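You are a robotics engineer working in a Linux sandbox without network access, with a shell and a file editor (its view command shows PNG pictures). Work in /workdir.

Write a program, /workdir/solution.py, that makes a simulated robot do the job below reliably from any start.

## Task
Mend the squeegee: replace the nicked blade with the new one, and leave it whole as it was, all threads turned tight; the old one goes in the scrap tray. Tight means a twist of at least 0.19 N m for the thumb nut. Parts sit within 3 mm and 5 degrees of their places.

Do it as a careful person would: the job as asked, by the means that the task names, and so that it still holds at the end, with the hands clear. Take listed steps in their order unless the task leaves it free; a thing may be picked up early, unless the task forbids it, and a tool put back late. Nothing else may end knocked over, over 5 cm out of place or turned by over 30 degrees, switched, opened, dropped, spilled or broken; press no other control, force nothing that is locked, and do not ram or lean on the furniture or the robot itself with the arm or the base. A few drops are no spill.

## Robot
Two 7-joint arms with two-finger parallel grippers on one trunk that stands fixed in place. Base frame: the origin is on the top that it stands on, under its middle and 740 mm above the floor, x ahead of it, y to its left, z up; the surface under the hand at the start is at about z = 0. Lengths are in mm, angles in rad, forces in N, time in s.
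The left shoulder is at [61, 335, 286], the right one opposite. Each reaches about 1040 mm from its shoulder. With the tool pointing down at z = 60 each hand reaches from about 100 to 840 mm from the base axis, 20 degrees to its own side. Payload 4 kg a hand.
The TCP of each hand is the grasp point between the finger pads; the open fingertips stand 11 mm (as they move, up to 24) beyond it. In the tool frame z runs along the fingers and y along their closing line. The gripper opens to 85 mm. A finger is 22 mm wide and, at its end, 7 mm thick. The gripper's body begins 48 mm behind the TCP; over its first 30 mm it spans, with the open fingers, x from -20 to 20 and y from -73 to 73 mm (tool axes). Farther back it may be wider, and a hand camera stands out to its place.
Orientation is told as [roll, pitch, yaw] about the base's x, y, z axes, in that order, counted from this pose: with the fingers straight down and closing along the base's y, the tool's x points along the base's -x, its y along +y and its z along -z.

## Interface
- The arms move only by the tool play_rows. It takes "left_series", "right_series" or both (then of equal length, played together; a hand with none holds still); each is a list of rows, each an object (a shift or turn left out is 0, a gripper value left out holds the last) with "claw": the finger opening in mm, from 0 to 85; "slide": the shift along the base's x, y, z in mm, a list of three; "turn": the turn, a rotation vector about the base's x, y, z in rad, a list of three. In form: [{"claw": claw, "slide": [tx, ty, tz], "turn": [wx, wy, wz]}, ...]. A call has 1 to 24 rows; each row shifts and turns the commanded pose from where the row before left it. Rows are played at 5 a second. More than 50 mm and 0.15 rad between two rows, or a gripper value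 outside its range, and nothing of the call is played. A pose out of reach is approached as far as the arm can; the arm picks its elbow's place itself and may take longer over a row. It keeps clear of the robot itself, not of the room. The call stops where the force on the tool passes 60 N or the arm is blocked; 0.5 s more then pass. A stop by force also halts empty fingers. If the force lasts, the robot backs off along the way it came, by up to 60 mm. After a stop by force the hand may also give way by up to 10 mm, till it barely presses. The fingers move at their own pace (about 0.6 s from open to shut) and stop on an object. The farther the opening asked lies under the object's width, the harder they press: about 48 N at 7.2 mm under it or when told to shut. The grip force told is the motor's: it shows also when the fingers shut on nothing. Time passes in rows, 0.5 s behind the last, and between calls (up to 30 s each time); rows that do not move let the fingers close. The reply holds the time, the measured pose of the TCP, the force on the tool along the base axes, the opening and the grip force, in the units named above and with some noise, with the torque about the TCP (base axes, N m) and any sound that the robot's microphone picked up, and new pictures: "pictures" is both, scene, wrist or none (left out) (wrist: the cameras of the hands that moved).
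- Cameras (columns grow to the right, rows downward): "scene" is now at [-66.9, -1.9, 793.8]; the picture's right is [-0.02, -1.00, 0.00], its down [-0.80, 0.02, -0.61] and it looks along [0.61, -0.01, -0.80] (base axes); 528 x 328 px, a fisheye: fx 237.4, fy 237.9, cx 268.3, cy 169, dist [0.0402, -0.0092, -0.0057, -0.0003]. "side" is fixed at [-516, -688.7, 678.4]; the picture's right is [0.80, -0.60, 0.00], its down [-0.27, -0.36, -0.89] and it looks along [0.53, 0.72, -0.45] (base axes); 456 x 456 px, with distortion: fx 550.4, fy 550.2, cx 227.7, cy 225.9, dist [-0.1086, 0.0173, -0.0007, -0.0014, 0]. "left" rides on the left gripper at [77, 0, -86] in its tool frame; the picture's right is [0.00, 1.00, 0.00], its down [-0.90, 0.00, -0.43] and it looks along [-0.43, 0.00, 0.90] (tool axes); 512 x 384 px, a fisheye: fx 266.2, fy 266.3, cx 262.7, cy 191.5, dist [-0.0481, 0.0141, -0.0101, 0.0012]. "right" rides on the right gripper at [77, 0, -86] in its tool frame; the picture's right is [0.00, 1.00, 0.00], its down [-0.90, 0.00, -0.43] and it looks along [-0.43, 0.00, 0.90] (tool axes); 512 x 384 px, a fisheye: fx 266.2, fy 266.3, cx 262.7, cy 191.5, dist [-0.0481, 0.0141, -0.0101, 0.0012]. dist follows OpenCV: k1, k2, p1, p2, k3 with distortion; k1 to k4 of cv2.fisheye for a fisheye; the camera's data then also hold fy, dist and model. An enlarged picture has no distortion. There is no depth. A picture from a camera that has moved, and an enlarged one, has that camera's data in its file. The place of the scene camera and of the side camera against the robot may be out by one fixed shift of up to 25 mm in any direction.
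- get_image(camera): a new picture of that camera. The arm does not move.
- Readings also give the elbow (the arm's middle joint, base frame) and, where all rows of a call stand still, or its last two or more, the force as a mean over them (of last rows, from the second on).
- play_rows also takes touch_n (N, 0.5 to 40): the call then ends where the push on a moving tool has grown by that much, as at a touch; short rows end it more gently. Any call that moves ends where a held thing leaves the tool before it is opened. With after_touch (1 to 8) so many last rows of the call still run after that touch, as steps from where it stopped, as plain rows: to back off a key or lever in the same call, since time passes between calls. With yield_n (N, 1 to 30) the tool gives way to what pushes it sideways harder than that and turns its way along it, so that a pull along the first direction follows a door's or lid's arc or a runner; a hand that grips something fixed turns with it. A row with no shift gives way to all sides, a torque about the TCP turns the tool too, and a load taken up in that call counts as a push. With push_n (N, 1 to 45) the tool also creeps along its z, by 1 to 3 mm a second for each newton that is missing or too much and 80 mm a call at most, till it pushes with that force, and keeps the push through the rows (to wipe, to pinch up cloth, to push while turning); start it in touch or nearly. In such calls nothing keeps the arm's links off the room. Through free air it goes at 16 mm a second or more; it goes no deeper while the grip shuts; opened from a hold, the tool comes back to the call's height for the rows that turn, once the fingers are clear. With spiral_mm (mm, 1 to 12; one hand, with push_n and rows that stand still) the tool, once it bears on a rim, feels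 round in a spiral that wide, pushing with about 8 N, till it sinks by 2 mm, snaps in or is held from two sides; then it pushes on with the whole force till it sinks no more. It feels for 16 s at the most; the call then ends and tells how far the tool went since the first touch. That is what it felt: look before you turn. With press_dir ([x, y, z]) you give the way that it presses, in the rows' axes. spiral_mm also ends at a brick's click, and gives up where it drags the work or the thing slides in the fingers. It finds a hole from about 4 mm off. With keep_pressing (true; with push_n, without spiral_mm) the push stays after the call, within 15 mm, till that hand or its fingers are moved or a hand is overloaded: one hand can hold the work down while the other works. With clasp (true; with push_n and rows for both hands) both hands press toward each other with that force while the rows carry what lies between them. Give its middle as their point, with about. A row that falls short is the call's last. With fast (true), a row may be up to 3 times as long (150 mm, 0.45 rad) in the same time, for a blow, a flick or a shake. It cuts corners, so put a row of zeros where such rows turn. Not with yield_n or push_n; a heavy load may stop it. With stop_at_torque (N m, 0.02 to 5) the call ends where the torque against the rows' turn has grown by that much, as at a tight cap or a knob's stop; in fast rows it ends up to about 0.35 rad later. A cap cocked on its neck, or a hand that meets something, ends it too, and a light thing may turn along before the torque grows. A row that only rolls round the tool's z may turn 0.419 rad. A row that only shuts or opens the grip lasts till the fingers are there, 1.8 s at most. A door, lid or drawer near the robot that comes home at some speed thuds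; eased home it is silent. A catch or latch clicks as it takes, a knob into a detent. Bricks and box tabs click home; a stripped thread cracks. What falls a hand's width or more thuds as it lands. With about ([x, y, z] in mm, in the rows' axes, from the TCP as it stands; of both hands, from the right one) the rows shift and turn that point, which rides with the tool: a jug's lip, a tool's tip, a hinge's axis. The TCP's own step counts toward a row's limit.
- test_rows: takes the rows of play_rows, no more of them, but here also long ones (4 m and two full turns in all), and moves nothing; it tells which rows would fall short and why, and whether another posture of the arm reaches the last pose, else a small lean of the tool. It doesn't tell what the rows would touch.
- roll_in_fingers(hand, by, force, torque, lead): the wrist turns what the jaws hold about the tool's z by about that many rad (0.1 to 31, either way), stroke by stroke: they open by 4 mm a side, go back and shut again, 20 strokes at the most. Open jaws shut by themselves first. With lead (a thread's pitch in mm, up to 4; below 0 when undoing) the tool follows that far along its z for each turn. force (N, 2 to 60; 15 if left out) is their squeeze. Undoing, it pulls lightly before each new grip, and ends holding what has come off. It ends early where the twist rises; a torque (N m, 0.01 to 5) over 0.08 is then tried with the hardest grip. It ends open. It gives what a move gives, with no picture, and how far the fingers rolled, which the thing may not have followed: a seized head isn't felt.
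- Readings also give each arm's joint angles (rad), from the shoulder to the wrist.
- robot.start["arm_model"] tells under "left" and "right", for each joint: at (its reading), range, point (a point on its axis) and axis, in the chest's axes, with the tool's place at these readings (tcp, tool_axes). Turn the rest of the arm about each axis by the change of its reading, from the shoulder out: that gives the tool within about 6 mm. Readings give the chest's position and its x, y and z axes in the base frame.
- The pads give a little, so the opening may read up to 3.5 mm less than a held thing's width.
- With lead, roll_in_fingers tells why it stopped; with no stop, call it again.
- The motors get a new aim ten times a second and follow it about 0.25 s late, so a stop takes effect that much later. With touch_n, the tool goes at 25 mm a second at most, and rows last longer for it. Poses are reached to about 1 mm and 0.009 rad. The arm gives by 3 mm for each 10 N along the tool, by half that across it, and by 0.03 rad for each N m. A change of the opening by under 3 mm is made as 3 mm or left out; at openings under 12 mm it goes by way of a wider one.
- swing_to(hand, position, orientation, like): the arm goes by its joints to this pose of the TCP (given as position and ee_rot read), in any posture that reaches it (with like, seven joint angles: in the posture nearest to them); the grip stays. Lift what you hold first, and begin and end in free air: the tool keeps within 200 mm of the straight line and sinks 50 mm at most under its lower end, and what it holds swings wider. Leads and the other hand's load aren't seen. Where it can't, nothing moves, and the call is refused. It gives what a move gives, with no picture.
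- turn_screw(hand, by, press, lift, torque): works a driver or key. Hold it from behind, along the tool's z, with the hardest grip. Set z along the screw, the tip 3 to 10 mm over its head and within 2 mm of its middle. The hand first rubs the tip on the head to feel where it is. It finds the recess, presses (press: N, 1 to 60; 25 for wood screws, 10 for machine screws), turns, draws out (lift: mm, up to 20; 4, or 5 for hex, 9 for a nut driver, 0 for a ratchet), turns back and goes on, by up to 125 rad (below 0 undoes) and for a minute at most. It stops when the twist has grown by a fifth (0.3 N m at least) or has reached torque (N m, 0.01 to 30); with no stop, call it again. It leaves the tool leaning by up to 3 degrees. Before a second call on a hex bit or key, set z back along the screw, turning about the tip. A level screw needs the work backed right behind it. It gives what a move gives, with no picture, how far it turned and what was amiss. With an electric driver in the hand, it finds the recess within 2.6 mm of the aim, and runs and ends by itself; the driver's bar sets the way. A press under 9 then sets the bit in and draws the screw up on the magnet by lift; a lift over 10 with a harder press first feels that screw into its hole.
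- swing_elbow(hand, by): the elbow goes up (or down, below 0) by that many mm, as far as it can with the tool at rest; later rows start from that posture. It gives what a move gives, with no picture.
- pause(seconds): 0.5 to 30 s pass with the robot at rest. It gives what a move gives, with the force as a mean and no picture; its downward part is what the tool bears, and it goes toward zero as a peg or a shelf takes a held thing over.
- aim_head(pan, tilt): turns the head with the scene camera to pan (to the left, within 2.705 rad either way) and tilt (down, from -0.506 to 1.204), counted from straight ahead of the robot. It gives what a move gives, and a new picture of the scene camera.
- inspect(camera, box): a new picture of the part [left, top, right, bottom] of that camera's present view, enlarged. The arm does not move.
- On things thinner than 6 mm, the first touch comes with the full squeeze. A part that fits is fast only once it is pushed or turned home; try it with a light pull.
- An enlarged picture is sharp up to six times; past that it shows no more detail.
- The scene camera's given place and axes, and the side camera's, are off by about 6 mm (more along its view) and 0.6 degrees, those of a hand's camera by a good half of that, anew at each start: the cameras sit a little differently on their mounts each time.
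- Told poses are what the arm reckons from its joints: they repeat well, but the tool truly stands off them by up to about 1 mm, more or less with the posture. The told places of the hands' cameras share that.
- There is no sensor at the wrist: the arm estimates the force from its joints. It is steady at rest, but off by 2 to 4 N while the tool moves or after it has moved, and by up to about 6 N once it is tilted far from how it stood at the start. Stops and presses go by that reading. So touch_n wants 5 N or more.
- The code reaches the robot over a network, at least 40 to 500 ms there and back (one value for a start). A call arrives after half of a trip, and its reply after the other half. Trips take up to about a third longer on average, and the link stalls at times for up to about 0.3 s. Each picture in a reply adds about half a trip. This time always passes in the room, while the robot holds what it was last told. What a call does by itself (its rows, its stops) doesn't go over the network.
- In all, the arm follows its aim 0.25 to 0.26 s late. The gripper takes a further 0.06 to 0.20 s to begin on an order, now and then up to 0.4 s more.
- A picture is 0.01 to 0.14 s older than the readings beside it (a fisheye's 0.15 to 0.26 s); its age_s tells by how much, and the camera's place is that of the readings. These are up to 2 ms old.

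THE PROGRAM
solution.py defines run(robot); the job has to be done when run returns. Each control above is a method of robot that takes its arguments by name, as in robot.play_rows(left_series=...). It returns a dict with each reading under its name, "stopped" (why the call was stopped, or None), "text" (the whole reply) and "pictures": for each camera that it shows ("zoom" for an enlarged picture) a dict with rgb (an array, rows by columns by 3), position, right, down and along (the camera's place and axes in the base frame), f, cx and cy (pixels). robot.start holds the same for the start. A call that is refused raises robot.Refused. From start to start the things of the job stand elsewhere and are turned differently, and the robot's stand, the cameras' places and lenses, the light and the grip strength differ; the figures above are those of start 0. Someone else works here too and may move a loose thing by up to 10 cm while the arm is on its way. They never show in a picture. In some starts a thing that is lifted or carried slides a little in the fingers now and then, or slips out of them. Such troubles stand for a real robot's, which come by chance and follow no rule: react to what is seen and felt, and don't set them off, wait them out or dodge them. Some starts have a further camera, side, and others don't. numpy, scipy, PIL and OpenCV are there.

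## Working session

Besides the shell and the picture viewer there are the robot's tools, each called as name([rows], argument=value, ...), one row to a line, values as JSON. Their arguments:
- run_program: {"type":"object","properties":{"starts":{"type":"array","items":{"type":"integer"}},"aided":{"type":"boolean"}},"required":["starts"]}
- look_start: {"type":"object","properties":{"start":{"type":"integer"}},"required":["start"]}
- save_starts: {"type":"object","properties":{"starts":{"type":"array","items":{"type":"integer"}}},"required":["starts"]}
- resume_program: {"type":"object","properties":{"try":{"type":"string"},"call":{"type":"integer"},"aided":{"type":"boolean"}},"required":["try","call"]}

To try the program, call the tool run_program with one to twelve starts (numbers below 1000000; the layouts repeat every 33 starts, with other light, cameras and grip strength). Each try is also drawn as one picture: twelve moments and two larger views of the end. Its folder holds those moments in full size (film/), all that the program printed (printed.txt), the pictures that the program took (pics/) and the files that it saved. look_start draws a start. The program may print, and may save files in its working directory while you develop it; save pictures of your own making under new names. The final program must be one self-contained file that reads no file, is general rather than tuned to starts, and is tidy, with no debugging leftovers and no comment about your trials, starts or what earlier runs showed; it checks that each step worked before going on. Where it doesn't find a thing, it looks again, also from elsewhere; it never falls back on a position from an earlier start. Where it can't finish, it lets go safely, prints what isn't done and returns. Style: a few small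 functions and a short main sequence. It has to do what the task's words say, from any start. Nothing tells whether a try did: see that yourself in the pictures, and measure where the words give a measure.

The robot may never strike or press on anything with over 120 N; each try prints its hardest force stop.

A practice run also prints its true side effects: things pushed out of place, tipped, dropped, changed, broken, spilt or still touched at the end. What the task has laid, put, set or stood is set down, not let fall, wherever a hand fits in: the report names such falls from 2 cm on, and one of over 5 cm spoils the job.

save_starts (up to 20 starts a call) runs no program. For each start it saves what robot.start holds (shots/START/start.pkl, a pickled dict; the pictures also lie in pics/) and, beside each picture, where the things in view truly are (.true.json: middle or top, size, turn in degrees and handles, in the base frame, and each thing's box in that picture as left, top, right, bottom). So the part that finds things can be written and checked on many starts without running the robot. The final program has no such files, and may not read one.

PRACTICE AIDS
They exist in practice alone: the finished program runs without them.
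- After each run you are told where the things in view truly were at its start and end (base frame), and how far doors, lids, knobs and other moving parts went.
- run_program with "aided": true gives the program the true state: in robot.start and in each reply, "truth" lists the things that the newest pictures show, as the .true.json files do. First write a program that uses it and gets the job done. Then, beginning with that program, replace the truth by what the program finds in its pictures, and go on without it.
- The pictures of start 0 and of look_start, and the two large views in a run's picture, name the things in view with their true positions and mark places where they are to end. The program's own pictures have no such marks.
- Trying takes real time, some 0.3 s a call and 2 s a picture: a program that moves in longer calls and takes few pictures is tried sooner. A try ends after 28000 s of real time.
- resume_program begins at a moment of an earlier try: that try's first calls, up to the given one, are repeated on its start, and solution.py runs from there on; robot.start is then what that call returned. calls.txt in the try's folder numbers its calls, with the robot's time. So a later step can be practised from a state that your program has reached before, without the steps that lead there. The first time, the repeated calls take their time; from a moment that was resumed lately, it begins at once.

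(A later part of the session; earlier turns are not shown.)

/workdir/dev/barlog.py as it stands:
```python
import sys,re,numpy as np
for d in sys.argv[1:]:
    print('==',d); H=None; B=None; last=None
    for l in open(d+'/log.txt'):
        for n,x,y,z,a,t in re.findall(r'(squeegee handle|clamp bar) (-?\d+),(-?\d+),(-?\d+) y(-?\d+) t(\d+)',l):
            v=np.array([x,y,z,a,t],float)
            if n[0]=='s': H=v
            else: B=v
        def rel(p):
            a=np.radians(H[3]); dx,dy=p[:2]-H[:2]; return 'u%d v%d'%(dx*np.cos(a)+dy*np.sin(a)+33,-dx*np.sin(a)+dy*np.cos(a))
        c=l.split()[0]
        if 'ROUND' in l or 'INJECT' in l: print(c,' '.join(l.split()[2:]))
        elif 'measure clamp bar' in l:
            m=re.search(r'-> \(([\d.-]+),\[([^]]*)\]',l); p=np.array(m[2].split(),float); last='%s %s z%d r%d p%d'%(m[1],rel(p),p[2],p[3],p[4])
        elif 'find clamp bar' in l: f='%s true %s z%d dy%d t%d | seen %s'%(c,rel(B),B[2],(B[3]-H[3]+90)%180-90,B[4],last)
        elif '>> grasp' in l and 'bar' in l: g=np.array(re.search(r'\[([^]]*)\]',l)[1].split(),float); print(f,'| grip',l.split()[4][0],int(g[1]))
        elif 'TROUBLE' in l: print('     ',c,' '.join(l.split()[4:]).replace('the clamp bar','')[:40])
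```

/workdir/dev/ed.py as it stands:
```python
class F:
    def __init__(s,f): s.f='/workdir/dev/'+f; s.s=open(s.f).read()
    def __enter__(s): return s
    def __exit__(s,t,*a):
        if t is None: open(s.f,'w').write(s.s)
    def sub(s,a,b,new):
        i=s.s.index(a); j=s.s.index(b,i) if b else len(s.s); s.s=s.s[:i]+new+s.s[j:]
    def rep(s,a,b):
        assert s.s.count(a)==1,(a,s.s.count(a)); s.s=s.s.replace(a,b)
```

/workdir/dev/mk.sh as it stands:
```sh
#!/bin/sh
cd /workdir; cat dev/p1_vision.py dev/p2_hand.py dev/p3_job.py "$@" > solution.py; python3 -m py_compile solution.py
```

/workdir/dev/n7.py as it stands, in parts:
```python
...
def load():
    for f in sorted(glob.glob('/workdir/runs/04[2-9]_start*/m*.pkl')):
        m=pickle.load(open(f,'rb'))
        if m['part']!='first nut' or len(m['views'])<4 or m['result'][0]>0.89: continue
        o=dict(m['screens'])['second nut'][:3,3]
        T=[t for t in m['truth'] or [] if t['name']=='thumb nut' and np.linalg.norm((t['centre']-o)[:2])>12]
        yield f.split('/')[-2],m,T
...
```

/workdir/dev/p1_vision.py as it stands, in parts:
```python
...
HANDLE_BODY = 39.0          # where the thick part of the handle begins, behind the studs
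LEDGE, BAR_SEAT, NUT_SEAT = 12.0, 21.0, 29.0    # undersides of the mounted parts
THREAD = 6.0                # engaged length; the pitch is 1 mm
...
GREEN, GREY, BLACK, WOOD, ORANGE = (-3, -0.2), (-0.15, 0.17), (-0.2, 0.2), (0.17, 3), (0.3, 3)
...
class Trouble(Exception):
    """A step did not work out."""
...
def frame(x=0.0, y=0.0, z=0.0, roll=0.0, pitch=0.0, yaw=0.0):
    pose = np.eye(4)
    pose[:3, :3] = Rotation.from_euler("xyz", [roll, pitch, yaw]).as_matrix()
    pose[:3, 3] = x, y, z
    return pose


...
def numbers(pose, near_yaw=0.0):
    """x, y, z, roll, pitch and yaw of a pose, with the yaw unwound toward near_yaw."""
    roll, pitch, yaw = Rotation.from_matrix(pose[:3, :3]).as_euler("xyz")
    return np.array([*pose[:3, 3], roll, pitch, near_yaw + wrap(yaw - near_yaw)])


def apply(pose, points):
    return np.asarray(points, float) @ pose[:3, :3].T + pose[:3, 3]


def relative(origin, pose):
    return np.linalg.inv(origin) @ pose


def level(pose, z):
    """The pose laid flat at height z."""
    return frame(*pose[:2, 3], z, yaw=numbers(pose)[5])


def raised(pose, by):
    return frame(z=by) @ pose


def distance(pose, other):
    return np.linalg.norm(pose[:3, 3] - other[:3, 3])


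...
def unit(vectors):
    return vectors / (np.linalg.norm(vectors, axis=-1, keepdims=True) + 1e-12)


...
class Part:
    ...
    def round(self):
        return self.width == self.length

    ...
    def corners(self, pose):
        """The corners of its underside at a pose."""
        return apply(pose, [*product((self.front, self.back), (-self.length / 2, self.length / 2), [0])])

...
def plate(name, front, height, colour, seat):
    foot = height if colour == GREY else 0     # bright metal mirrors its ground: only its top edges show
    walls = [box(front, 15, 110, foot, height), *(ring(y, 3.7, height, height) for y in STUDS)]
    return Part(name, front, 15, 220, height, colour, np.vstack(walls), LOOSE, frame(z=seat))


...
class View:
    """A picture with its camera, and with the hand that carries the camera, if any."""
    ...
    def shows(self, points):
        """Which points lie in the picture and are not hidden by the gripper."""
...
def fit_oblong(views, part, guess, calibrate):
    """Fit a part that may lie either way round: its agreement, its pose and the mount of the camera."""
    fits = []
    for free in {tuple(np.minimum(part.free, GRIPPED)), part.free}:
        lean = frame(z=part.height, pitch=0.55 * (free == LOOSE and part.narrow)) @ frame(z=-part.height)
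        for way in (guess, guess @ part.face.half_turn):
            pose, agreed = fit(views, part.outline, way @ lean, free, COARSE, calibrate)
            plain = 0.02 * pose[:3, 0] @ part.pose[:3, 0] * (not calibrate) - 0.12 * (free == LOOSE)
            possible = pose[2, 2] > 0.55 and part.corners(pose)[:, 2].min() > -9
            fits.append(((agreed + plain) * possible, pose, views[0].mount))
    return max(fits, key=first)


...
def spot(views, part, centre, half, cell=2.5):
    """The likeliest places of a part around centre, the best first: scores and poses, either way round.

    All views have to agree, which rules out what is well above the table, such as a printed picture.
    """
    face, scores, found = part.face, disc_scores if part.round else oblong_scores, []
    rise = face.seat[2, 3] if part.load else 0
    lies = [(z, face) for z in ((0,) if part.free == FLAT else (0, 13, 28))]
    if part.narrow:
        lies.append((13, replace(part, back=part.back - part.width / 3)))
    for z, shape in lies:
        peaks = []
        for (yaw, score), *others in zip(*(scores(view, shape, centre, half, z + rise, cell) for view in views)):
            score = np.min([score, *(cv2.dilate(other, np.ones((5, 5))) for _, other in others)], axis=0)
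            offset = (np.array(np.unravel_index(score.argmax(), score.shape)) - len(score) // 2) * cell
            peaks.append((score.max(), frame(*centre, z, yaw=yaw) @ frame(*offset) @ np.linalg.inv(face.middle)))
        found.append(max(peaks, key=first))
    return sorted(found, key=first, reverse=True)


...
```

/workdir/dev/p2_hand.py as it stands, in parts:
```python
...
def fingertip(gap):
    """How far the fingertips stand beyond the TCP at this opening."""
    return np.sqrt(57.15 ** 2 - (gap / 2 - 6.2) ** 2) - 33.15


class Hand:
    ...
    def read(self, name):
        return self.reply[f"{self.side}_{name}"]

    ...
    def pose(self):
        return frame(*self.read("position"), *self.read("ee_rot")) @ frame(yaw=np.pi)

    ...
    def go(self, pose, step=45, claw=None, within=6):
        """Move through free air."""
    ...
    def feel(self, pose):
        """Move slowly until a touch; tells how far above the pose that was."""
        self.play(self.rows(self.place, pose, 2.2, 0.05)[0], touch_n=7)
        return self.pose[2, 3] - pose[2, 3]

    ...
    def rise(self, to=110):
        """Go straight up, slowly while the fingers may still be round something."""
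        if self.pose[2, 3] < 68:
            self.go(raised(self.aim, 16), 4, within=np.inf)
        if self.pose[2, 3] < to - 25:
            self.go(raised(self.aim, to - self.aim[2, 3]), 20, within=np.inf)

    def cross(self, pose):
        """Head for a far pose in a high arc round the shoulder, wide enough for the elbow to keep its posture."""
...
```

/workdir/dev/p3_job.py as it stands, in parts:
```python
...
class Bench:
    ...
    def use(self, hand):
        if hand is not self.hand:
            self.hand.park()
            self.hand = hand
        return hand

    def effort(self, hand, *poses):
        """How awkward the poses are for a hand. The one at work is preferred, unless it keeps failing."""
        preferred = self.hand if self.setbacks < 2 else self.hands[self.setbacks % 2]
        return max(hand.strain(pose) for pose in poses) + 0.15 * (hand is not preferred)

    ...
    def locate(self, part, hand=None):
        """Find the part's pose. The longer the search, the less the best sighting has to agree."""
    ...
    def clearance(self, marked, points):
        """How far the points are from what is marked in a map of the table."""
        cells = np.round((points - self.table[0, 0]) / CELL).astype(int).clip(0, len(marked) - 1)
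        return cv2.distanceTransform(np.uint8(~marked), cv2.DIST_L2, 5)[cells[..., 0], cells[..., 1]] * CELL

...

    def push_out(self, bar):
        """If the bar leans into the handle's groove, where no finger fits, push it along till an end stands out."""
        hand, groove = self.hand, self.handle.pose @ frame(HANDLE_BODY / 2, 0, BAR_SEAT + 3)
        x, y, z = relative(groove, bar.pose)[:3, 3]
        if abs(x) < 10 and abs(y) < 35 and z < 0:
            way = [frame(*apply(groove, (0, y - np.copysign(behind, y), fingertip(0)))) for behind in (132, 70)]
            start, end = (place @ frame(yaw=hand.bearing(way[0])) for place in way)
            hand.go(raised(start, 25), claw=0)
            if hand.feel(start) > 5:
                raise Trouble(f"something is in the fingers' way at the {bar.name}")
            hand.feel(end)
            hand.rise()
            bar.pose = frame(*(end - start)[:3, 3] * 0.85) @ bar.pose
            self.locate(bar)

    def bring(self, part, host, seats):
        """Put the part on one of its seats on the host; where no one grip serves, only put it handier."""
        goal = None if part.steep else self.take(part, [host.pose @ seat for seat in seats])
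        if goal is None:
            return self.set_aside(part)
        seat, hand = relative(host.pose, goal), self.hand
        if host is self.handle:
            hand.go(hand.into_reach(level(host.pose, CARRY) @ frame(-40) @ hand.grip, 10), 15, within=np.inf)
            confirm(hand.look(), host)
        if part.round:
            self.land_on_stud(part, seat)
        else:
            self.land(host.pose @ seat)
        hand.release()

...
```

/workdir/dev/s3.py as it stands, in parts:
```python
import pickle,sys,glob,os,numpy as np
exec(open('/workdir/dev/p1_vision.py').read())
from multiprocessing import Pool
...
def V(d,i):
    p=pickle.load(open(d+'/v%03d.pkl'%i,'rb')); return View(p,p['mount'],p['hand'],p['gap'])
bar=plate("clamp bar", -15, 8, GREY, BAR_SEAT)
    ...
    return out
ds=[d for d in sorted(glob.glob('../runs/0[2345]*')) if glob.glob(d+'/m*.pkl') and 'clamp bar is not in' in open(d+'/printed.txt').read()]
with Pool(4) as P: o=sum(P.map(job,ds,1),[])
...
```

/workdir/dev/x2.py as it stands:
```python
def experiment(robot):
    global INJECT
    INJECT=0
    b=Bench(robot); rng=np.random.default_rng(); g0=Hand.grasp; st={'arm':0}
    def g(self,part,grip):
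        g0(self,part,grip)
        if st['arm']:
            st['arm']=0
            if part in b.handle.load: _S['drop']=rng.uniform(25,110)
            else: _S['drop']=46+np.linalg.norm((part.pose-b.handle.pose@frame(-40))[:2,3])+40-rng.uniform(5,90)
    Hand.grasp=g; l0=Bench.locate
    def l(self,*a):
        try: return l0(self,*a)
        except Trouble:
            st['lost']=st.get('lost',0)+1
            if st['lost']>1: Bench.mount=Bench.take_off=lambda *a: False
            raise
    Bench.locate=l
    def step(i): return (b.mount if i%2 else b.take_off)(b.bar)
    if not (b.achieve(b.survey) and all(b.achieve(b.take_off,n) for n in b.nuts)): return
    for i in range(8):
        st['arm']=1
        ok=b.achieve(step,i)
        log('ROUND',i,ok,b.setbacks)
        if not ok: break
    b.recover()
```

run_program(starts=[3,16,24,9], aided=true)

```text
start 3: the program ran to its end; ended at 1769 s after 853 calls; force stops 0; side effects: none; picture: runs/058_start3/film.png
truly, at the start (base frame, mm): squeegee handle middle [232.0, 20.0, 18.0], turned -110.0 degrees; new blade middle [270.0, 279.0, 17.0], turned -123.0 degrees; clamp bar middle [201.0, 31.0, 25.0], turned -110.0 degrees; thumb nut middle [222.0, 89.0, 36.0], turned -110.0 degrees; thumb nut middle [180.0, -27.0, 36.0], turned -110.0 degrees; nicked blade middle [188.0, 36.0, 16.0], turned -110.0 degrees; scrap top [222.0, -299.0, 4.0], turned -102.0 degrees; leaflet middle [581.0, -22.0, 133.0], turned -96.0 degrees; blade rest middle [270.0, 279.0, 6.0], turned -123.0 degrees; scrap tray middle [222.0, -299.0, 15.0], turned -102.0 degrees
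truly, at the end (base frame, mm): squeegee handle middle [232.0, 21.0, 18.0], turned -110.0 degrees; new blade middle [270.0, 279.0, 17.0], turned -123.0 degrees; clamp bar middle [144.0, 57.0, 4.0], turned -113.0 degrees; thumb nut middle [141.0, 186.0, 8.0], turned 139.0 degrees; thumb nut middle [365.0, -6.0, 8.0], turned 133.0 degrees; nicked blade middle [190.0, 37.0, 16.0], turned -110.0 degrees; scrap top [222.0, -299.0, 4.0], turned -102.0 degrees; cloud piece middle [344.0, -883.0, 12.0], turned -78.0 degrees; headland piece middle [232.0, -875.0, 12.0], turned -73.0 degrees; relief ink tin middle [620.0, -712.0, 35.0], turned -84.0 degrees; sky piece middle [329.0, -1004.0, 12.0], turned -99.0 degrees; relief ink tin middle [640.0, -832.0, 28.0], turned -67.0 degrees; hull piece middle [219.0, -1012.0, 12.0], turned -104.0 degrees
Setback: the clamp bar is not in the fingers.
Setback: the clamp bar is not in the fingers.
Setback: the clamp bar is not where it should be.
Setback: the clamp bar is not where it should be.
Setback: something is in the fingers' way at the clamp bar.
Setback: something is in the fingers' way at the clamp bar.
Setback: something is in the fingers' way at the clamp bar.
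Setback: something is in the fingers' way at the clamp bar.
Setback: something is in the fingers' way at the clamp bar.
Setback: something is in the fingers' way at the clamp bar.
Setback: something is in the fingers' way at the clamp bar.

start 16: the program ran to its end; ended at 2633 s after 1382 calls; force stops 0; side effects: none; picture: runs/058_start16/film.png
truly, at the start (base frame, mm): squeegee handle middle [301.0, 48.0, 18.0], turned -17.0 degrees; new blade middle [307.0, 305.0, 17.0], turned -100.0 degrees; clamp bar middle [291.0, 16.0, 25.0], turned -17.0 degrees; thumb nut middle [232.0, 35.0, 36.0], turned -17.0 degrees; thumb nut middle [351.0, -2.0, 36.0], turned -17.0 degrees; nicked blade middle [288.0, 4.0, 16.0], turned -17.0 degrees; scrap top [301.0, -349.0, 4.0], turned -112.0 degrees; leaflet middle [544.0, -46.0, 133.0], turned -93.0 degrees; scrap tray middle [301.0, -349.0, 15.0], turned -112.0 degrees; screen ink pot middle [620.0, -488.0, 65.0], turned -102.0 degrees; blade rest middle [307.0, 305.0, 6.0], turned -100.0 degrees
truly, at the end (base frame, mm): squeegee handle middle [158.0, 229.0, 18.0], turned 46.0 degrees; new blade middle [276.0, 407.0, 17.0], turned -173.0 degrees; clamp bar middle [121.0, 170.0, 23.0], turned 46.0 degrees; thumb nut middle [157.0, -48.0, 8.0], turned -129.0 degrees; thumb nut middle [301.0, -96.0, 8.0], turned -147.0 degrees; nicked blade middle [191.0, 196.0, 16.0], turned 46.0 degrees; scrap top [301.0, -349.0, 4.0], turned -112.0 degrees; cloud piece middle [344.0, -883.0, 12.0], turned -78.0 degrees; headland piece middle [232.0, -875.0, 12.0], turned -73.0 degrees; relief ink tin middle [620.0, -712.0, 35.0], turned -84.0 degrees; sky piece middle [330.0, -1004.0, 12.0],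 turned -99.0 degrees; hull piece middle [220.0, -1012.0, 12.0], turned -104.0 degrees; relief ink tin middle [640.0, -832.0, 28.0], turned -67.0 degrees
Setback: the clamp bar is not in the fingers.
Setback: the clamp bar is not in the fingers.
Setback: the clamp bar is not where it should be.
Setback: something is in the fingers' way at the clamp bar.
Setback: something is in the fingers' way at the clamp bar.
Setback: the clamp bar is not in the fingers.
Setback: the clamp bar is not in the fingers.
Setback: the clamp bar is not in the fingers.
Setback: the clamp bar is not in the fingers.
Setback: the clamp bar is not in the fingers.
Setback: the clamp bar does not go down to its place.
Setback: something is in the fingers' way at the clamp bar.
Setback: something is in the fingers' way at the clamp bar.
Setback: something is in the fingers' way at the clamp bar.
Setback: something is in the fingers' way at the clamp bar.
Setback: the clamp bar does not go down to its place.
Setback: something is in the fingers' way at the clamp bar.
Setback: something is in the fingers' way at the clamp bar.
Setback: something is in the fingers' way at the clamp bar.

start 24: the program ran to its end; ended at 2044 s after 1045 calls; force stops 0; side effects: none; picture: runs/058_start24/film.png
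truly, at the start (base frame, mm): squeegee handle middle [350.0, -186.0, 18.0], turned -52.0 degrees; new blade middle [120.0, -33.0, 17.0], turned -106.0 degrees; clamp bar middle [324.0, -206.0, 25.0], turned -52.0 degrees; thumb nut middle [286.0, -157.0, 36.0], turned -52.0 degrees; thumb nut middle [362.0, -255.0, 36.0], turned -52.0 degrees; nicked blade middle [313.0, -214.0, 16.0], turned -52.0 degrees; scrap top [294.0, -544.0, 4.0], turned -94.0 degrees; leaflet middle [593.0, -170.0, 133.0], turned -88.0 degrees; scrap tray middle [294.0, -544.0, 15.0], turned -94.0 degrees; blade rest middle [120.0, -33.0, 6.0], turned -106.0 degrees; screen ink pot middle [620.0, -688.0, 65.0], turned -102.0 degrees
truly, at the end (base frame, mm): squeegee handle middle [351.0, -188.0, 18.0], turned -52.0 degrees; new blade middle [120.0, -33.0, 17.0], turned -106.0 degrees; clamp bar middle [325.0, -209.0, 25.0], turned -51.0 degrees; thumb nut middle [226.0, -23.0, 8.0], turned -175.0 degrees; thumb nut middle [184.0, -214.0, 8.0], turned 178.0 degrees; nicked blade middle [314.0, -216.0, 16.0], turned -52.0 degrees; scrap top [294.0, -544.0, 4.0], turned -94.0 degrees; scrap tray middle [294.0, -544.0, 15.0], turned -94.0 degrees; screen ink pot middle [620.0, -688.0, 65.0], turned -102.0 degrees; relief ink tin middle [620.0, -912.0, 35.0], turned -84.0 degrees
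Setback: the clamp bar is not in the fingers.
Setback: the clamp bar is not in the fingers.
Setback: the clamp bar is not in the fingers.
Setback: the clamp bar is not in the fingers.
Setback: the clamp bar is not in the fingers.
Setback: the clamp bar is not in the fingers.
Setback: the clamp bar is not in the fingers.
Setback: the clamp bar is not in the fingers.
Setback: the clamp bar is not in the fingers.
Setback: the clamp bar is not in the fingers.

start 9: the program ran to its end; ended at 2228 s after 1246 calls; force stops 0; side effects: none; picture: runs/058_start9/film.png
truly, at the start (base frame, mm): squeegee handle middle [412.0, 136.0, 18.0], turned -97.0 degrees; new blade middle [180.0, 217.0, 17.0], turned -79.0 degrees; clamp bar middle [379.0, 140.0, 25.0], turned -97.0 degrees; thumb nut middle [387.0, 202.0, 36.0], turned -97.0 degrees; thumb nut middle [372.0, 79.0, 36.0], turned -97.0 degrees; nicked blade middle [366.0, 142.0, 16.0], turned -97.0 degrees; scrap top [201.0, -131.0, 4.0], turned 156.0 degrees; leaflet middle [605.0, 43.0, 133.0], turned -89.0 degrees; scrap tray middle [201.0, -131.0, 15.0], turned 156.0 degrees; blade rest middle [180.0, 217.0, 6.0], turned -79.0 degrees
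truly, at the end (base frame, mm): squeegee handle middle [375.0, 381.0, 18.0], turned -103.0 degrees; new blade middle [180.0, 217.0, 17.0], turned -79.0 degrees; clamp bar middle [347.0, 348.0, 30.0], turned 177.0 degrees; thumb nut middle [275.0, 226.0, 8.0], turned 158.0 degrees; thumb nut middle [269.0, -21.0, 8.0], turned 147.0 degrees; nicked blade middle [331.0, 392.0, 17.0], turned -103.0 degrees; scrap top [201.0, -131.0, 4.0], turned 156.0 degrees; cloud piece middle [344.0, -883.0, 12.0], turned -78.0 degrees; headland piece middle [232.0, -875.0, 12.0], turned -73.0 degrees; relief ink tin middle [620.0, -712.0, 35.0], turned -84.0 degrees; sky piece middle [330.0, -1004.0, 12.0], turned -99.0 degrees; relief ink tin middle [640.0, -832.0, 28.0], turned -67.0 degrees; hull piece middle [220.0, -1012.0, 12.0], turned -104.0 degrees
Setback: the clamp bar is not in the fingers.
Setback: the clamp bar is not where it should be.
Setback: the clamp bar does not go down to its place.
Setback: the clamp bar does not go down to its place.
Setback: the left hand did not get there: out of reach.
Setback: the clamp bar does not go down to its place.
Setback: the clamp bar does not go down to its place.
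Setback: the clamp bar is not where it should be.
Setback: the clamp bar does not go down to its place.
Setback: the clamp bar does not go down to its place.
```

```bash
cd /workdir/runs; python3 ../dev/barlog.py 058* | grep -v INJECT | grep -vE "true u-?[0-9]+ v-?[0-9]+ z(4|25) dy-?[0-9]+ t0 |(lower|bring)  is not in" | cut -c1-130
```

```text
== 058_start16
258 true u19 v82 z22 dy0 t31 | seen 0.83 u17 v82 z19 r0 p28 | grip r 75
271 ROUND 0 True 1
      336 grasp  is not where it should be
      390 grasp something is in the fingers' way a
      450 grasp something is in the fingers' way a
531 ROUND 1 True 4
593 true u23 v57 z30 dy18 t9 | seen 0.87 u24 v58 z26 r-2 p-9 | grip r 31
606 ROUND 2 True 1
663 true u-27 v0 z24 dy-1 t10 | seen 0.84 u-25 v0 z20 r0 p-10 | grip r 35
742 ROUND 3 True 1
796 true u25 v69 z30 dy22 t9 | seen 0.86 u27 v69 z26 r-3 p-10 | grip r 35
809 ROUND 4 True 1
906 ROUND 5 True 1
960 true u20 v47 z23 dy0 t33 | seen 0.78 u18 v47 z20 r0 p29 | grip r 81
      998 land  does not go down to its place
1032 true u18 v71 z22 dy1 t32 | seen 0.85 u16 v71 z19 r0 p32 | grip r -24
      1052 grasp something is in the fingers' way a
1086 true u19 v71 z22 dy0 t31 | seen 0.81 u17 v70 z18 r0 p32 | grip r 35
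      1092 grasp something is in the fingers' way a
1121 true u19 v71 z22 dy0 t31 | seen 0.85 u17 v71 z19 r0 p31 | grip r 3
      1128 grasp something is in the fingers' way a
1163 true u19 v71 z22 dy0 t31 | seen 0.84 u17 v70 z19 r0 p32 | grip r -24
      1175 grasp something is in the fingers' way a
1203 true u19 v71 z22 dy0 t31 | seen 0.85 u17 v71 z19 r0 p32 | grip r 75
      1241 land  does not go down to its place
1282 true u19 v67 z23 dy0 t32 | seen 0.81 u17 v66 z19 r0 p32 | grip r -24
      1297 grasp something is in the fingers' way a
1325 true u19 v67 z23 dy0 t32 | seen 0.84 u17 v66 z19 r0 p32 | grip r 35
      1331 grasp something is in the fingers' way a
1366 true u18 v68 z23 dy0 t32 | seen 0.84 u17 v67 z19 r0 p32 | grip r 35
      1372 grasp something is in the fingers' way a
1380 ROUND 6 False 10
== 058_start24
250 true u60 v57 z33 dy1 t1 | seen 0.98 u58 v57 z29 r0 p0 | grip l 75
263 ROUND 0 True 1
      282 grasp  is not in the fingers
361 true u-41 v0 z21 dy0 t10 | seen 0.87 u-41 v-1 z17 r0 p-13 | grip l -35
439 ROUND 1 True 2
505 true u18 v58 z23 dy0 t150 | seen 0.95 u14 v57 z19 r0 p30 | grip l 75
518 ROUND 2 True 1
524 true u169 v162 z4 dy0 t180 | seen 0.85 u169 v161 z-1 r0 p0 | grip l 0
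      538 lift_off  is not in the fingers
559 true u173 v161 z4 dy2 t180 | seen 0.83 u172 v160 z-1 r0 p0 | grip l 35
593 ROUND 3 True 1
605 true u0 v0 z25 dy0 t180 | seen 0.81 u-1 v0 z20 r0 p0 | grip l 0
647 true u18 v33 z23 dy0 t31 | seen 0.77 u15 v33 z18 r0 p30 | grip l 98
      655 lift_off  is not in the fingers
707 true u18 v85 z22 dy0 t31 | seen 0.76 u15 v84 z18 r0 p30 | grip l 75
720 ROUND 4 True 2
762 true u-37 v3 z22 dy-2 t10 | seen 0.83 u-38 v2 z18 r0 p-12 | grip l 35
840 ROUND 5 True 1
906 true u17 v76 z22 dy0 t31 | seen 0.86 u14 v76 z18 r0 p30 | grip l 75
919 ROUND 6 True 1
1039 ROUND 7 True 1
== 058_start3
314 true u18 v38 z23 dy0 t32 | seen 0.82 u17 v37 z19 r0 p31 | grip l 98
327 ROUND 0 True 1
      392 grasp  is not where it should be
      442 grasp  is not where it should be
      500 grasp something is in the fingers' way a
      553 grasp something is in the fingers' way a
      612 grasp something is in the fingers' way a
      674 grasp something is in the fingers' way a
      732 grasp something is in the fingers' way a
      785 grasp something is in the fingers' way a
      844 grasp something is in the fingers' way a
851 ROUND 1 False 10
== 058_start9
297 true u18 v-8 z23 dy0 t32 | seen 0.58 u-174 v-329 z32 r0 p55 | grip l 75
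      312 grasp  is not where it should be
652 true u19 v-60 z22 dy0 t32 | seen 0.80 u16 v-59 z19 r0 p32 | grip l -88
      690 land  does not go down to its place
741 true u-27 v-1 z25 dy7 t1 | seen 0.94 u-26 v-2 z20 r0 p0 | grip l 38
      779 land  does not go down to its place
813 true u16 v-40 z39 dy-45 t4 | seen 0.95 u15 v-41 z35 r-3 p0 | grip l 0
      847 lower the left hand did not get there: o
897 true u110 v-15 z26 dy-79 t12 | seen 0.91 u109 v-15 z22 r-11 p0 | grip l -38
      935 land  does not go down to its place
969 true u51 v16 z33 dy-78 t1 | seen 0.87 u51 v16 z28 r0 p0 | grip l 75
      1007 land  does not go down to its place
1057 true u15 v-40 z30 dy-79 t7 | seen 0.91 u15 v-40 z26 r6 p0 | grip l -28
      1070 land  is not where it should be
1104 true u14 v-41 z29 dy-79 t7 | seen 0.88 u14 v-40 z25 r6 p0 | grip l 35
      1142 land  does not go down to its place
1193 true u13 v-38 z30 dy-79 t6 | seen 0.90 u13 v-38 z25 r6 p0 | grip l 35
      1231 land  does not go down to its place
1244 ROUND 0 False 10
```

```bash
cd /workdir/runs; ../dev/lg 058_start3 345 560 "TRUE.*clamp|measure clamp|> grasp|TROUBLE" 125; echo; ../dev/lg 058_start16 290 452 "TRUE.*clamp|measure clamp.*\(0\.[5-9]|> grasp|TROUBLE" 125; echo; ../dev/lg 058_start16 961 969 "TRUE|  \. |> grasp|feel" 150; echo; ../dev/lg 058_start9 653 661 "TRUE|  \. |> grasp|feel" 150
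```

```text
351 TRUE clamp bar 412,154,51 y-3 t0
352 TRUE clamp bar 144,57,4 y-23 t0; nicked blade 190,37,16 y-20 t0
352 !!! TROUBLE bring the clamp bar is not in the fingers
374 measure clamp bar [164.2 45.8 0 0 0 -19.9] -> (0.83,[173.4 48 0.2 -0.5 -0 -23.1])
386 >> grasp right clamp bar [0 35 24.8 0 0 90]
392 !!! TROUBLE grasp the clamp bar is not where it should be
408 measure clamp bar [173.4 48 0.2 0 0 -23.1] -> (0.82,[173.6 49.2 -0.2 0.3 -0 -23.1])
420 measure clamp bar [161.9 66.2 28 0 0 -22] -> (0.26,[159.4 69.5 33.5 -0 0 -23])
439 >> grasp left clamp bar [0 -75 24.8 0 0 -90]
442 !!! TROUBLE grasp the clamp bar is not where it should be
464 measure clamp bar [173.6 49.2 -0.2 0 0 -23.1] -> (0.93,[172.7 47 -0.3 0.9 -0 -23.2])
476 measure clamp bar [142.5 59 0 0 0 -22] -> (1.00,[144.5 56.4 -0.6 -0.1 -0 -23.3])
495 >> grasp right clamp bar [0 35 24.8 0 0 90]
500 !!! TROUBLE grasp something is in the fingers' way at the clamp bar
517 measure clamp bar [144 56.2 -0.6 0 0 -23.2] -> (0.92,[144.5 55.8 -0.6 0.5 -0 -23])
529 measure clamp bar [155.4 51.1 28 0 0 -24] -> (0.40,[147.9 55.1 16.7 9.1 0.2 -24.9])
548 >> grasp left clamp bar [0 0 24.8 0 0 -90]
553 !!! TROUBLE grasp something is in the fingers' way at the clamp bar

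290 TRUE clamp bar 125,161,4 y142 t0
291 TRUE clamp bar 125,161,51 y142 t0
292 TRUE clamp bar 248,-41,4 y73 t0; nicked blade 288,5,17 y73 t8
292 !!! TROUBLE bring the clamp bar is not in the fingers
314 measure clamp bar [279.7 -20.7 0 0 0 73] -> (0.84,[281.8 -19.4 -1 0.3 -0 72.6])
333 >> grasp right clamp bar [0 35 24.8 0 0 -90]
336 !!! TROUBLE grasp the clamp bar is not where it should be
354 measure clamp bar [281.8 -19.4 -1 0 0 72.6] -> (0.67,[283.6 -20 0.2 -0.4 -0 72.9])
366 measure clamp bar [249.5 -41.3 0 0 0 74] -> (0.95,[248.5 -40.4 -0.2 -0.1 0 72.9])
385 >> grasp left clamp bar [0 -35 24.8 0 0 -90]
390 !!! TROUBLE grasp something is in the fingers' way at the clamp bar
414 measure clamp bar [248.3 -40.4 -0.2 0 0 72.9] -> (0.94,[248.4 -40.1 -0.2 -0.5 0 72.8])
426 measure clamp bar [247.6 -42.8 0 0 0 72] -> (0.95,[248.5 -40 -0.6 -0.6 -0 72.8])
445 >> grasp right clamp bar [0 35 24.8 0 0 -90]
450 !!! TROUBLE grasp something is in the fingers' way at the clamp bar

961 >> grasp right clamp bar [-0 81.9 27 0 -17.2 -90]
962 . r 16 [179,92.5,98.7] [0.47,0.267,2.97] F [-1.1,1.5,-1] Tz -0.05 gap 40 0 
965 . r 3 [179.5,91.9,63.6] [0.47,0.269,2.97] F [-0.6,0.3,-1.3] Tz -0.2 gap 40 0 
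966 . r 10 touch [179.6,92,43.9] [0.47,0.269,2.97] F [0.1,0.9,-0.4] Tz -0.05 gap 40 0 
966 feel right [179.6 92.9 43.8 -26.8 -15.3 -9.8] -> 0.06 
967 . r 2 [179.6,92.2,44] [0.468,0.267,2.972] F [0,1.5,-0.7] Tz -0.09 gap 30.4 40.2 
967 TRUE clamp bar 254,57,23 y72 t32; nicked blade 290,13,16 y73 t0
968 . r 9 [179.5,91.9,77.6] [0.468,0.265,2.972] F [-0.7,1.4,-3.2] Tz 0.06 gap 30.4 40.7 
968 TRUE handle 305,55,18 y72 t0; clamp bar 252,53,44 y69 t30; nicked blade 289,10,16 y72 t0
969 . r 10 [74.4,95.6,72.4] [-0.005,0.302,-2.253] F [-0.9,-0.3,-2] Tz -0.06 gap 30.4 40.6 
969 TRUE handle 165,222,18 y140 t0; new blade 276,407,17 y-83 t0; clamp bar 127,157,39 y139 t8; nicked blade 201,192,16 y140 t0; blade rest 256,388,6 

653 >> grasp left clamp bar [-0 -88.2 27 0 -34.4 90]
654 . l 10 [388.9,-7.8,97.3] [-0.534,0.536,-1.985] F [-0.8,-1,-0.3] Tz -0.31 gap 40.3 0 
657 . l 3 [389.4,-7.7,61.7] [-0.535,0.534,-1.986] F [0.9,-1,0.6] Tz -0.13 gap 40.3 0.2 
658 . l 10 touch [389.1,-8.4,42.9] [-0.527,0.536,-1.976] F [1.1,-2.4,0.5] Tz -0.25 gap 40.3 0 
658 feel left [389.9 -7.6 41.9 30.4 -30.6 66.6] -> 1.04 
659 . l 2 [389.7,-8.1,41.8] [-0.527,0.536,-1.977] F [1.4,-1.8,-0.2] Tz -0.27 gap 30.4 41.1 
659 TRUE handle 413,139,18 y-7 t0; clamp bar 391,81,22 y-7 t31
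660 . l 9 [389.7,-7.6,78.4] [-0.525,0.532,-1.976] F [0.6,-2.1,-2.3] Tz -0.29 gap 29.9 41.3 
660 TRUE handle 412,139,18 y-7 t0; clamp bar 386,81,46 y-3 t29
661 . l 23 [303.7,323.3,73.6] [0.002,0.606,-1.688] F [0,-3.8,-1.3] Tz -0.1 gap 29.9 42 
661 TRUE handle 375,383,18 y-14 t0; clamp bar 315,411,42 y-7 t7; nut 275,226,8 y248 t0; nut 269,-21,8 y237 t0; nicked blade 329,394,16 y-14 t0
```

```bash
cd /workdir/dev; echo "grips in whole-job runs (part |shift| lean: count)"; for d in ../runs/02[3-9]* ../runs/03[014-9]*; do [ -f $d/log.txt ] && ! grep -q INJECT $d/log.txt && grep ">> grasp" $d/log.txt | grep -v nut; done | python3 -c "
import sys,re,collections,numpy as np
c=collections.Counter()
for l in sys.stdin:
    g=[float(x) for x in re.search(r'\[([^]]*)\]',l)[1].split()]
    c[(l.split()[5],min((0,35,75,98),key=lambda s:abs(s-abs(g[1]-23.3*np.sin(np.radians(g[4]))*np.sign(g[5])))),int(abs(g[4])))]+=1
print(sorted(c.items()))"
cat > s4.py <<'E'
import pickle,sys,glob,os,numpy as np
src=open('/workdir/dev/p1_vision.py').read()
src=src.replace("            offset = (np.array(np.unravel","            score = score*(1-np.hypot(*np.indices(score.shape)-len(score)//2)*cell/PRIOR)\n            offset = (np.array(np.unravel")
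exec(src)
from multiprocessing import Pool
cv2.setNumThreads(1)
def V(d,i):
    p=pickle.load(open(d+'/v%03d.pkl'%i,'rb')); return View(p,p['mount'],p['hand'],p['gap'])
bar=plate("clamp bar", -15, 8, GREY, BAR_SEAT)
def job(d):
    global PRIOR
    out=[]; seen=set()
    for m in sorted(glob.glob(d+'/m*.pkl'),key=lambda s:int(s.split('/m')[1][:-4])):
        M=pickle.load(open(m,'rb'))
        t=[x for x in (M['truth'] or []) if x['name']=='clamp bar']
        if M['part']!='clamp bar' or not t or 'before' not in M or not np.allclose(M['guess'],M['before']) or 70<t[0]['tilt']<110: continue
        v=list(M['views']); t=t[0]
        if not os.path.exists(d+'/v%03d.pkl'%(v[-1]+2)) or tuple(t['centre']) in seen: continue
        hi=[V(d,v[-1]+1),V(d,v[-1]+2)]
        if any(h.hand is None or h.hand[2,3]<300 for h in hi): continue
        seen.add(tuple(t['centre'])); r=[]
        for PRIOR in(1e9,700):
            c=[(s,np.hypot(*(p[:2,3]-t['centre'][:2]))) for s,p in spot(hi,bar,M['guess'][:2,3],250)]
            r.append(max([s for s,e in c if e<18],default=0))
        out.append((m[8:],t['tilt'],int(np.hypot(*(M['guess'][:2,3]-t['centre'][:2]))),int(t['centre'][0]),*np.round(r,2).tolist()))
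    return out
ds=[d for d in sorted(glob.glob('../runs/0[2345]*')) if glob.glob(d+'/m*.pkl') and 'clamp bar is not' in open(d+'/printed.txt').read()]
with Pool(4) as P: o=sum(P.map(job,ds,1),[])
ok=lambda e,s:s>(0.15 if e[2]<60 else np.interp(e[3],(330,400),(.25,.47)))
print(len(o),sum(ok(e,e[4]) for e in o),sum(ok(e,e[5]) for e in o))
for e in o:
    if not(ok(e,e[4]) and ok(e,e[5])): print('%s t%d d%d x%d %.2f %.2f'%e)
E
time python3 s4.py
```

```text
grips in whole-job runs (part |shift| lean: count)
[(('clamp', 0, 0), 133), (('clamp', 0, 8), 9), (('clamp', 0, 17), 2), (('clamp', 0, 24), 1), (('clamp', 35, 0), 13), (('clamp', 75, 0), 1), (('clamp', 98, 0), 1), (('new', 0, 0), 34), (('new', 0, 8), 18), (('new', 0, 17), 7), (('new', 0, 24), 3), (('new', 0, 25), 1), (('new', 0, 34), 6), (('new', 35, 0), 13), (('new', 35, 8), 2), (('new', 35, 17), 5), (('new', 35, 34), 1), (('new', 75, 8), 4), (('new', 98, 0), 1), (('new', 98, 34), 2), (('nicked', 0, 0), 35), (('nicked', 0, 8), 22), (('nicked', 0, 17), 9), (('nicked', 0, 24), 8), (('nicked', 35, 0), 1), (('nicked', 35, 17), 1), (('nicked', 35, 25), 1), (('nicked', 35, 34), 1), (('nicked', 75, 0), 2), (('nicked', 75, 8), 1), (('nicked', 75, 17), 1), (('nicked', 98, 0), 1), (('nicked', 98, 8), 1)]
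83 73 75
028_start110/m049.pkl t138 d35 x275 0.00 0.34
032_start110/m043.pkl t41 d7 x275 0.00 0.34
032_start113/m063.pkl t32 d41 x218 0.00 0.00
033_start113/m063.pkl t142 d33 x231 0.00 0.00
044_start16/m055.pkl t0 d60 x172 0.35 0.00
054_start16/m052.pkl t32 d2 x235 0.00 0.00
054_start16/m094.pkl t34 d1 x285 0.00 0.00
054_start16/m142.pkl t33 d1 x285 0.00 0.00
056_start16/m014.pkl t34 d80 x283 0.00 0.00
058_start3/m045.pkl t32 d46 x232 0.00 0.34
058_start9/m045.pkl t32 d34 x398 0.00 0.00
real	5m41.531s
user	11m0.660s
sys	0m1.481s
```

```bash
cd /workdir/dev; python3 - <<'E'
from ed import F
with F('p1_vision.py') as f:
    f.rep('''            possible = pose[2, 2] > 0.55 and part.corners(pose)[:, 2].min() > -9
''','''            buried = part.narrow and not any(view.shows(apply(pose, (0, 0, part.height))) for view in views)
            possible = pose[2, 2] > 0.55 and part.corners(pose)[:, 2].min() > -9 and not buried
''')
    f.rep('''LEDGE, BAR_SEAT, NUT_SEAT =''','''NOOKS = (-59.0, 20.0, 105.0)    # x of a bar that lies against the blade, in the groove or against the handle
LEDGE, BAR_SEAT, NUT_SEAT =''')
with F('p3_job.py') as f:
    f.sub('''    def push_out(self, bar):''','''    def bring(self''','''    def pushes(self, bar):
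        """The ways to push the bar's middle to an end of the squeegee, each with its cost: hand, start and end."""
        _, y, z, _, _, yaw = numbers(relative(self.handle.pose, bar.pose @ frame(z=4.5)))
        line = level(bar.pose @ frame(z=4.5), z + 1 + fingertip(0)) @ frame(yaw=np.pi * (abs(yaw) > 2)) @ frame(y=-y)
        for hand, way, turn in product(self.hands, (-1, 1), (-np.pi / 2, np.pi / 2)):
            start, end, grip = (line @ frame(y=at, yaw=turn) for at in (y - 130 * way, -26 * way, 130 * way))
            room = self.clearance(self.clutter, apply(line, [(0, 170 * way, 0), (0, 205 * way, 0)])).clip(0, 20)
            yield self.effort(hand, start, end, grip) + distance(start, end) / 100 - room.sum() / 10, hand, start, end

    def push_out(self, bar):
        """If the bar lies along the squeegee with no room for a finger beside it, push it out lengthwise."""
        x, y, z, _, _, yaw = numbers(relative(self.handle.pose, bar.pose))
        if min(abs(x - NOOKS)) < 13 and abs(y) < 85 and z < BAR_SEAT + 3 and abs(np.sin(yaw)) < 0.1:
            _, hand, start, end = min(self.pushes(bar), key=first)
            self.use(hand).cross(start)
            hand.go(raised(start, 50), claw=0)
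            if hand.feel(start) > 3:
                raise Trouble(f"something is in the fingers' way at the {bar.name}")
            hand.feel(end)
            hand.rise()
            shift = (end - start)[:3, 3]
            bar.pose = frame(*shift - 9 * unit(shift)) @ bar.pose
            self.locate(bar)

''')
E
./mk.sh dev/p9_debug.py dev/x5.py; awk 'length>118' p[123]_*.py | grep -v '^ *#' | head -3; python3 - <<'E'
import pickle,numpy as np
exec(open('/workdir/dev/p1_vision.py').read())
import glob
d='/workdir/runs/058_start3'
bar=plate("clamp bar", -15, 8, GREY, BAR_SEAT); bl=plate("nicked blade", -41, 9, ORANGE, LEDGE)
for m in sorted(glob.glob(d+'/m*.pkl')):
    M=pickle.load(open(m,'rb'))
    if M['part']=='clamp bar' and M['result'][0]>.7 and abs(M['result'][1][0,3]-173)<2:
        vs=[View(p,p['mount'],p['hand'],p['gap']) for p in (pickle.load(open(d+'/v%03d.pkl'%i,'rb')) for i in M['views'])]
        bl.pose=dict(M['screens'])['nicked blade']; bar.pose=M['before']
        for v in vs: v.screens=[bl]
        r=fit_oblong(vs,bar,M['guess'],False); print(M['result'][0],r[0],numbers(r[1]).round(1))
E
```

```text
            places += [(cost[i], frame(*self.table[::4, ::4].reshape(-1, 3)[i]) @ heading) for i in cost.argsort()[:40]]
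0.8281043168174009 0.0 [153.5  59.7  -6.7  -2.4   1.6  -2.8]
0.8194117602113477 0.0 [165.8  51.5  -7.7   0.    0.7  -0.4]
0.9264479588098055 0.0 [168.3  48.9  -5.4   0.    0.4  -0.4]
```

resume_program(try="058_start3", call=354, aided=true)

```text
start 3: the program ran to its end; ended at 1188 s after 149 calls; force stops 0; side effects: none; picture: runs/059_start3/film.png
truly, at the start (base frame, mm): squeegee handle middle [232.0, 20.0, 18.0], turned -110.0 degrees; new blade middle [270.0, 279.0, 17.0], turned -123.0 degrees; clamp bar middle [201.0, 31.0, 25.0], turned -110.0 degrees; thumb nut middle [222.0, 89.0, 36.0], turned -110.0 degrees; thumb nut middle [180.0, -27.0, 36.0], turned -110.0 degrees; nicked blade middle [188.0, 36.0, 16.0], turned -110.0 degrees; scrap top [222.0, -299.0, 4.0], turned -102.0 degrees; leaflet middle [581.0, -22.0, 133.0], turned -96.0 degrees; blade rest middle [270.0, 279.0, 6.0], turned -123.0 degrees; scrap tray middle [222.0, -299.0, 15.0], turned -102.0 degrees
truly, at the end (base frame, mm): squeegee handle middle [232.0, 21.0, 18.0], turned -110.0 degrees; new blade middle [270.0, 279.0, 17.0], turned -123.0 degrees; clamp bar middle [202.0, 32.0, 25.0], turned -110.0 degrees; thumb nut middle [141.0, 186.0, 8.0], turned 139.0 degrees; thumb nut middle [365.0, -6.0, 8.0], turned 133.0 degrees; nicked blade middle [190.0, 37.0, 16.0], turned -110.0 degrees; scrap top [222.0, -299.0, 4.0], turned -102.0 degrees; cloud piece middle [344.0, -883.0, 12.0], turned -78.0 degrees; headland piece middle [232.0, -875.0, 12.0], turned -73.0 degrees; relief ink tin middle [620.0, -712.0, 35.0], turned -84.0 degrees; sky piece middle [329.0, -1004.0, 12.0], turned -99.0 degrees; relief ink tin middle [640.0,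 -832.0, 28.0], turned -67.0 degrees; hull piece middle [219.0, -1012.0, 12.0], turned -104.0 degrees
Setback: drop.
```

```bash
cd /workdir/runs; for R in $(ls | tail -1); do echo $R; ../dev/lg $R 0 9999 "SEEN|MISSED|ROUND|TROUBLE|measure clamp|> grasp|  lower|touch.*gap 0" 130; done
```

```text
059_start3
84 measure clamp bar [154.9 81 0 0 0 -20] -> (0.52,[157.6 87 -0.8 -0.3 0 -23.1])
96 measure clamp bar [144.6 55.5 0 0 0 -22] -> (0.99,[144.5 56.5 -0.2 -0.1 0 -23.1])
98 . r 23 touch [196.2,175.4,28.9] [-0.004,0.002,-1.976] F [-0.6,0,0.5] Tz -0.12 gap 0 34.5 
99 . r 24 touch [174.4,128.2,29] [-0.004,0.003,-1.976] F [1,1,0.4] Tz -0.13 gap 0 34.9 
100 . r 24 touch [153,79.4,28.8] [-0.004,0.003,-1.976] F [0.5,0.8,-0.3] Tz -0.38 gap 0 34.9 
101 . r 1 touch [152.1,77.4,28.9] [-0.004,0.002,-1.976] F [0.6,1.2,-0.4] Tz -0.27 gap 0 34.3 
109 measure clamp bar [105.9 -34.1 -0.2 0 0 -23.1] -> (0.94,[104.5 -33.8 -0.1 -0.1 0 -23.2])
116 >> grasp right clamp bar [0 -31.5 26.2 0 8.6 90]
128 lower right [202.5 31.9 21 0 0 -20.1] -> 0.70 
143 measure clamp bar [202.4 32.2 21.5 -0.3 0 -20] -> (0.94,[202.4 31.8 20.4 -0.2 0 -20.1])
143 ROUND True 1
```

```bash
cd /workdir/dev; for i in 1_vision 2_hand 3_job; do cp p$i.py bak/p${i%_*}_060.py; done; ./mk.sh dev/p9_debug.py dev/x2.py
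```

```text
(no output)
```

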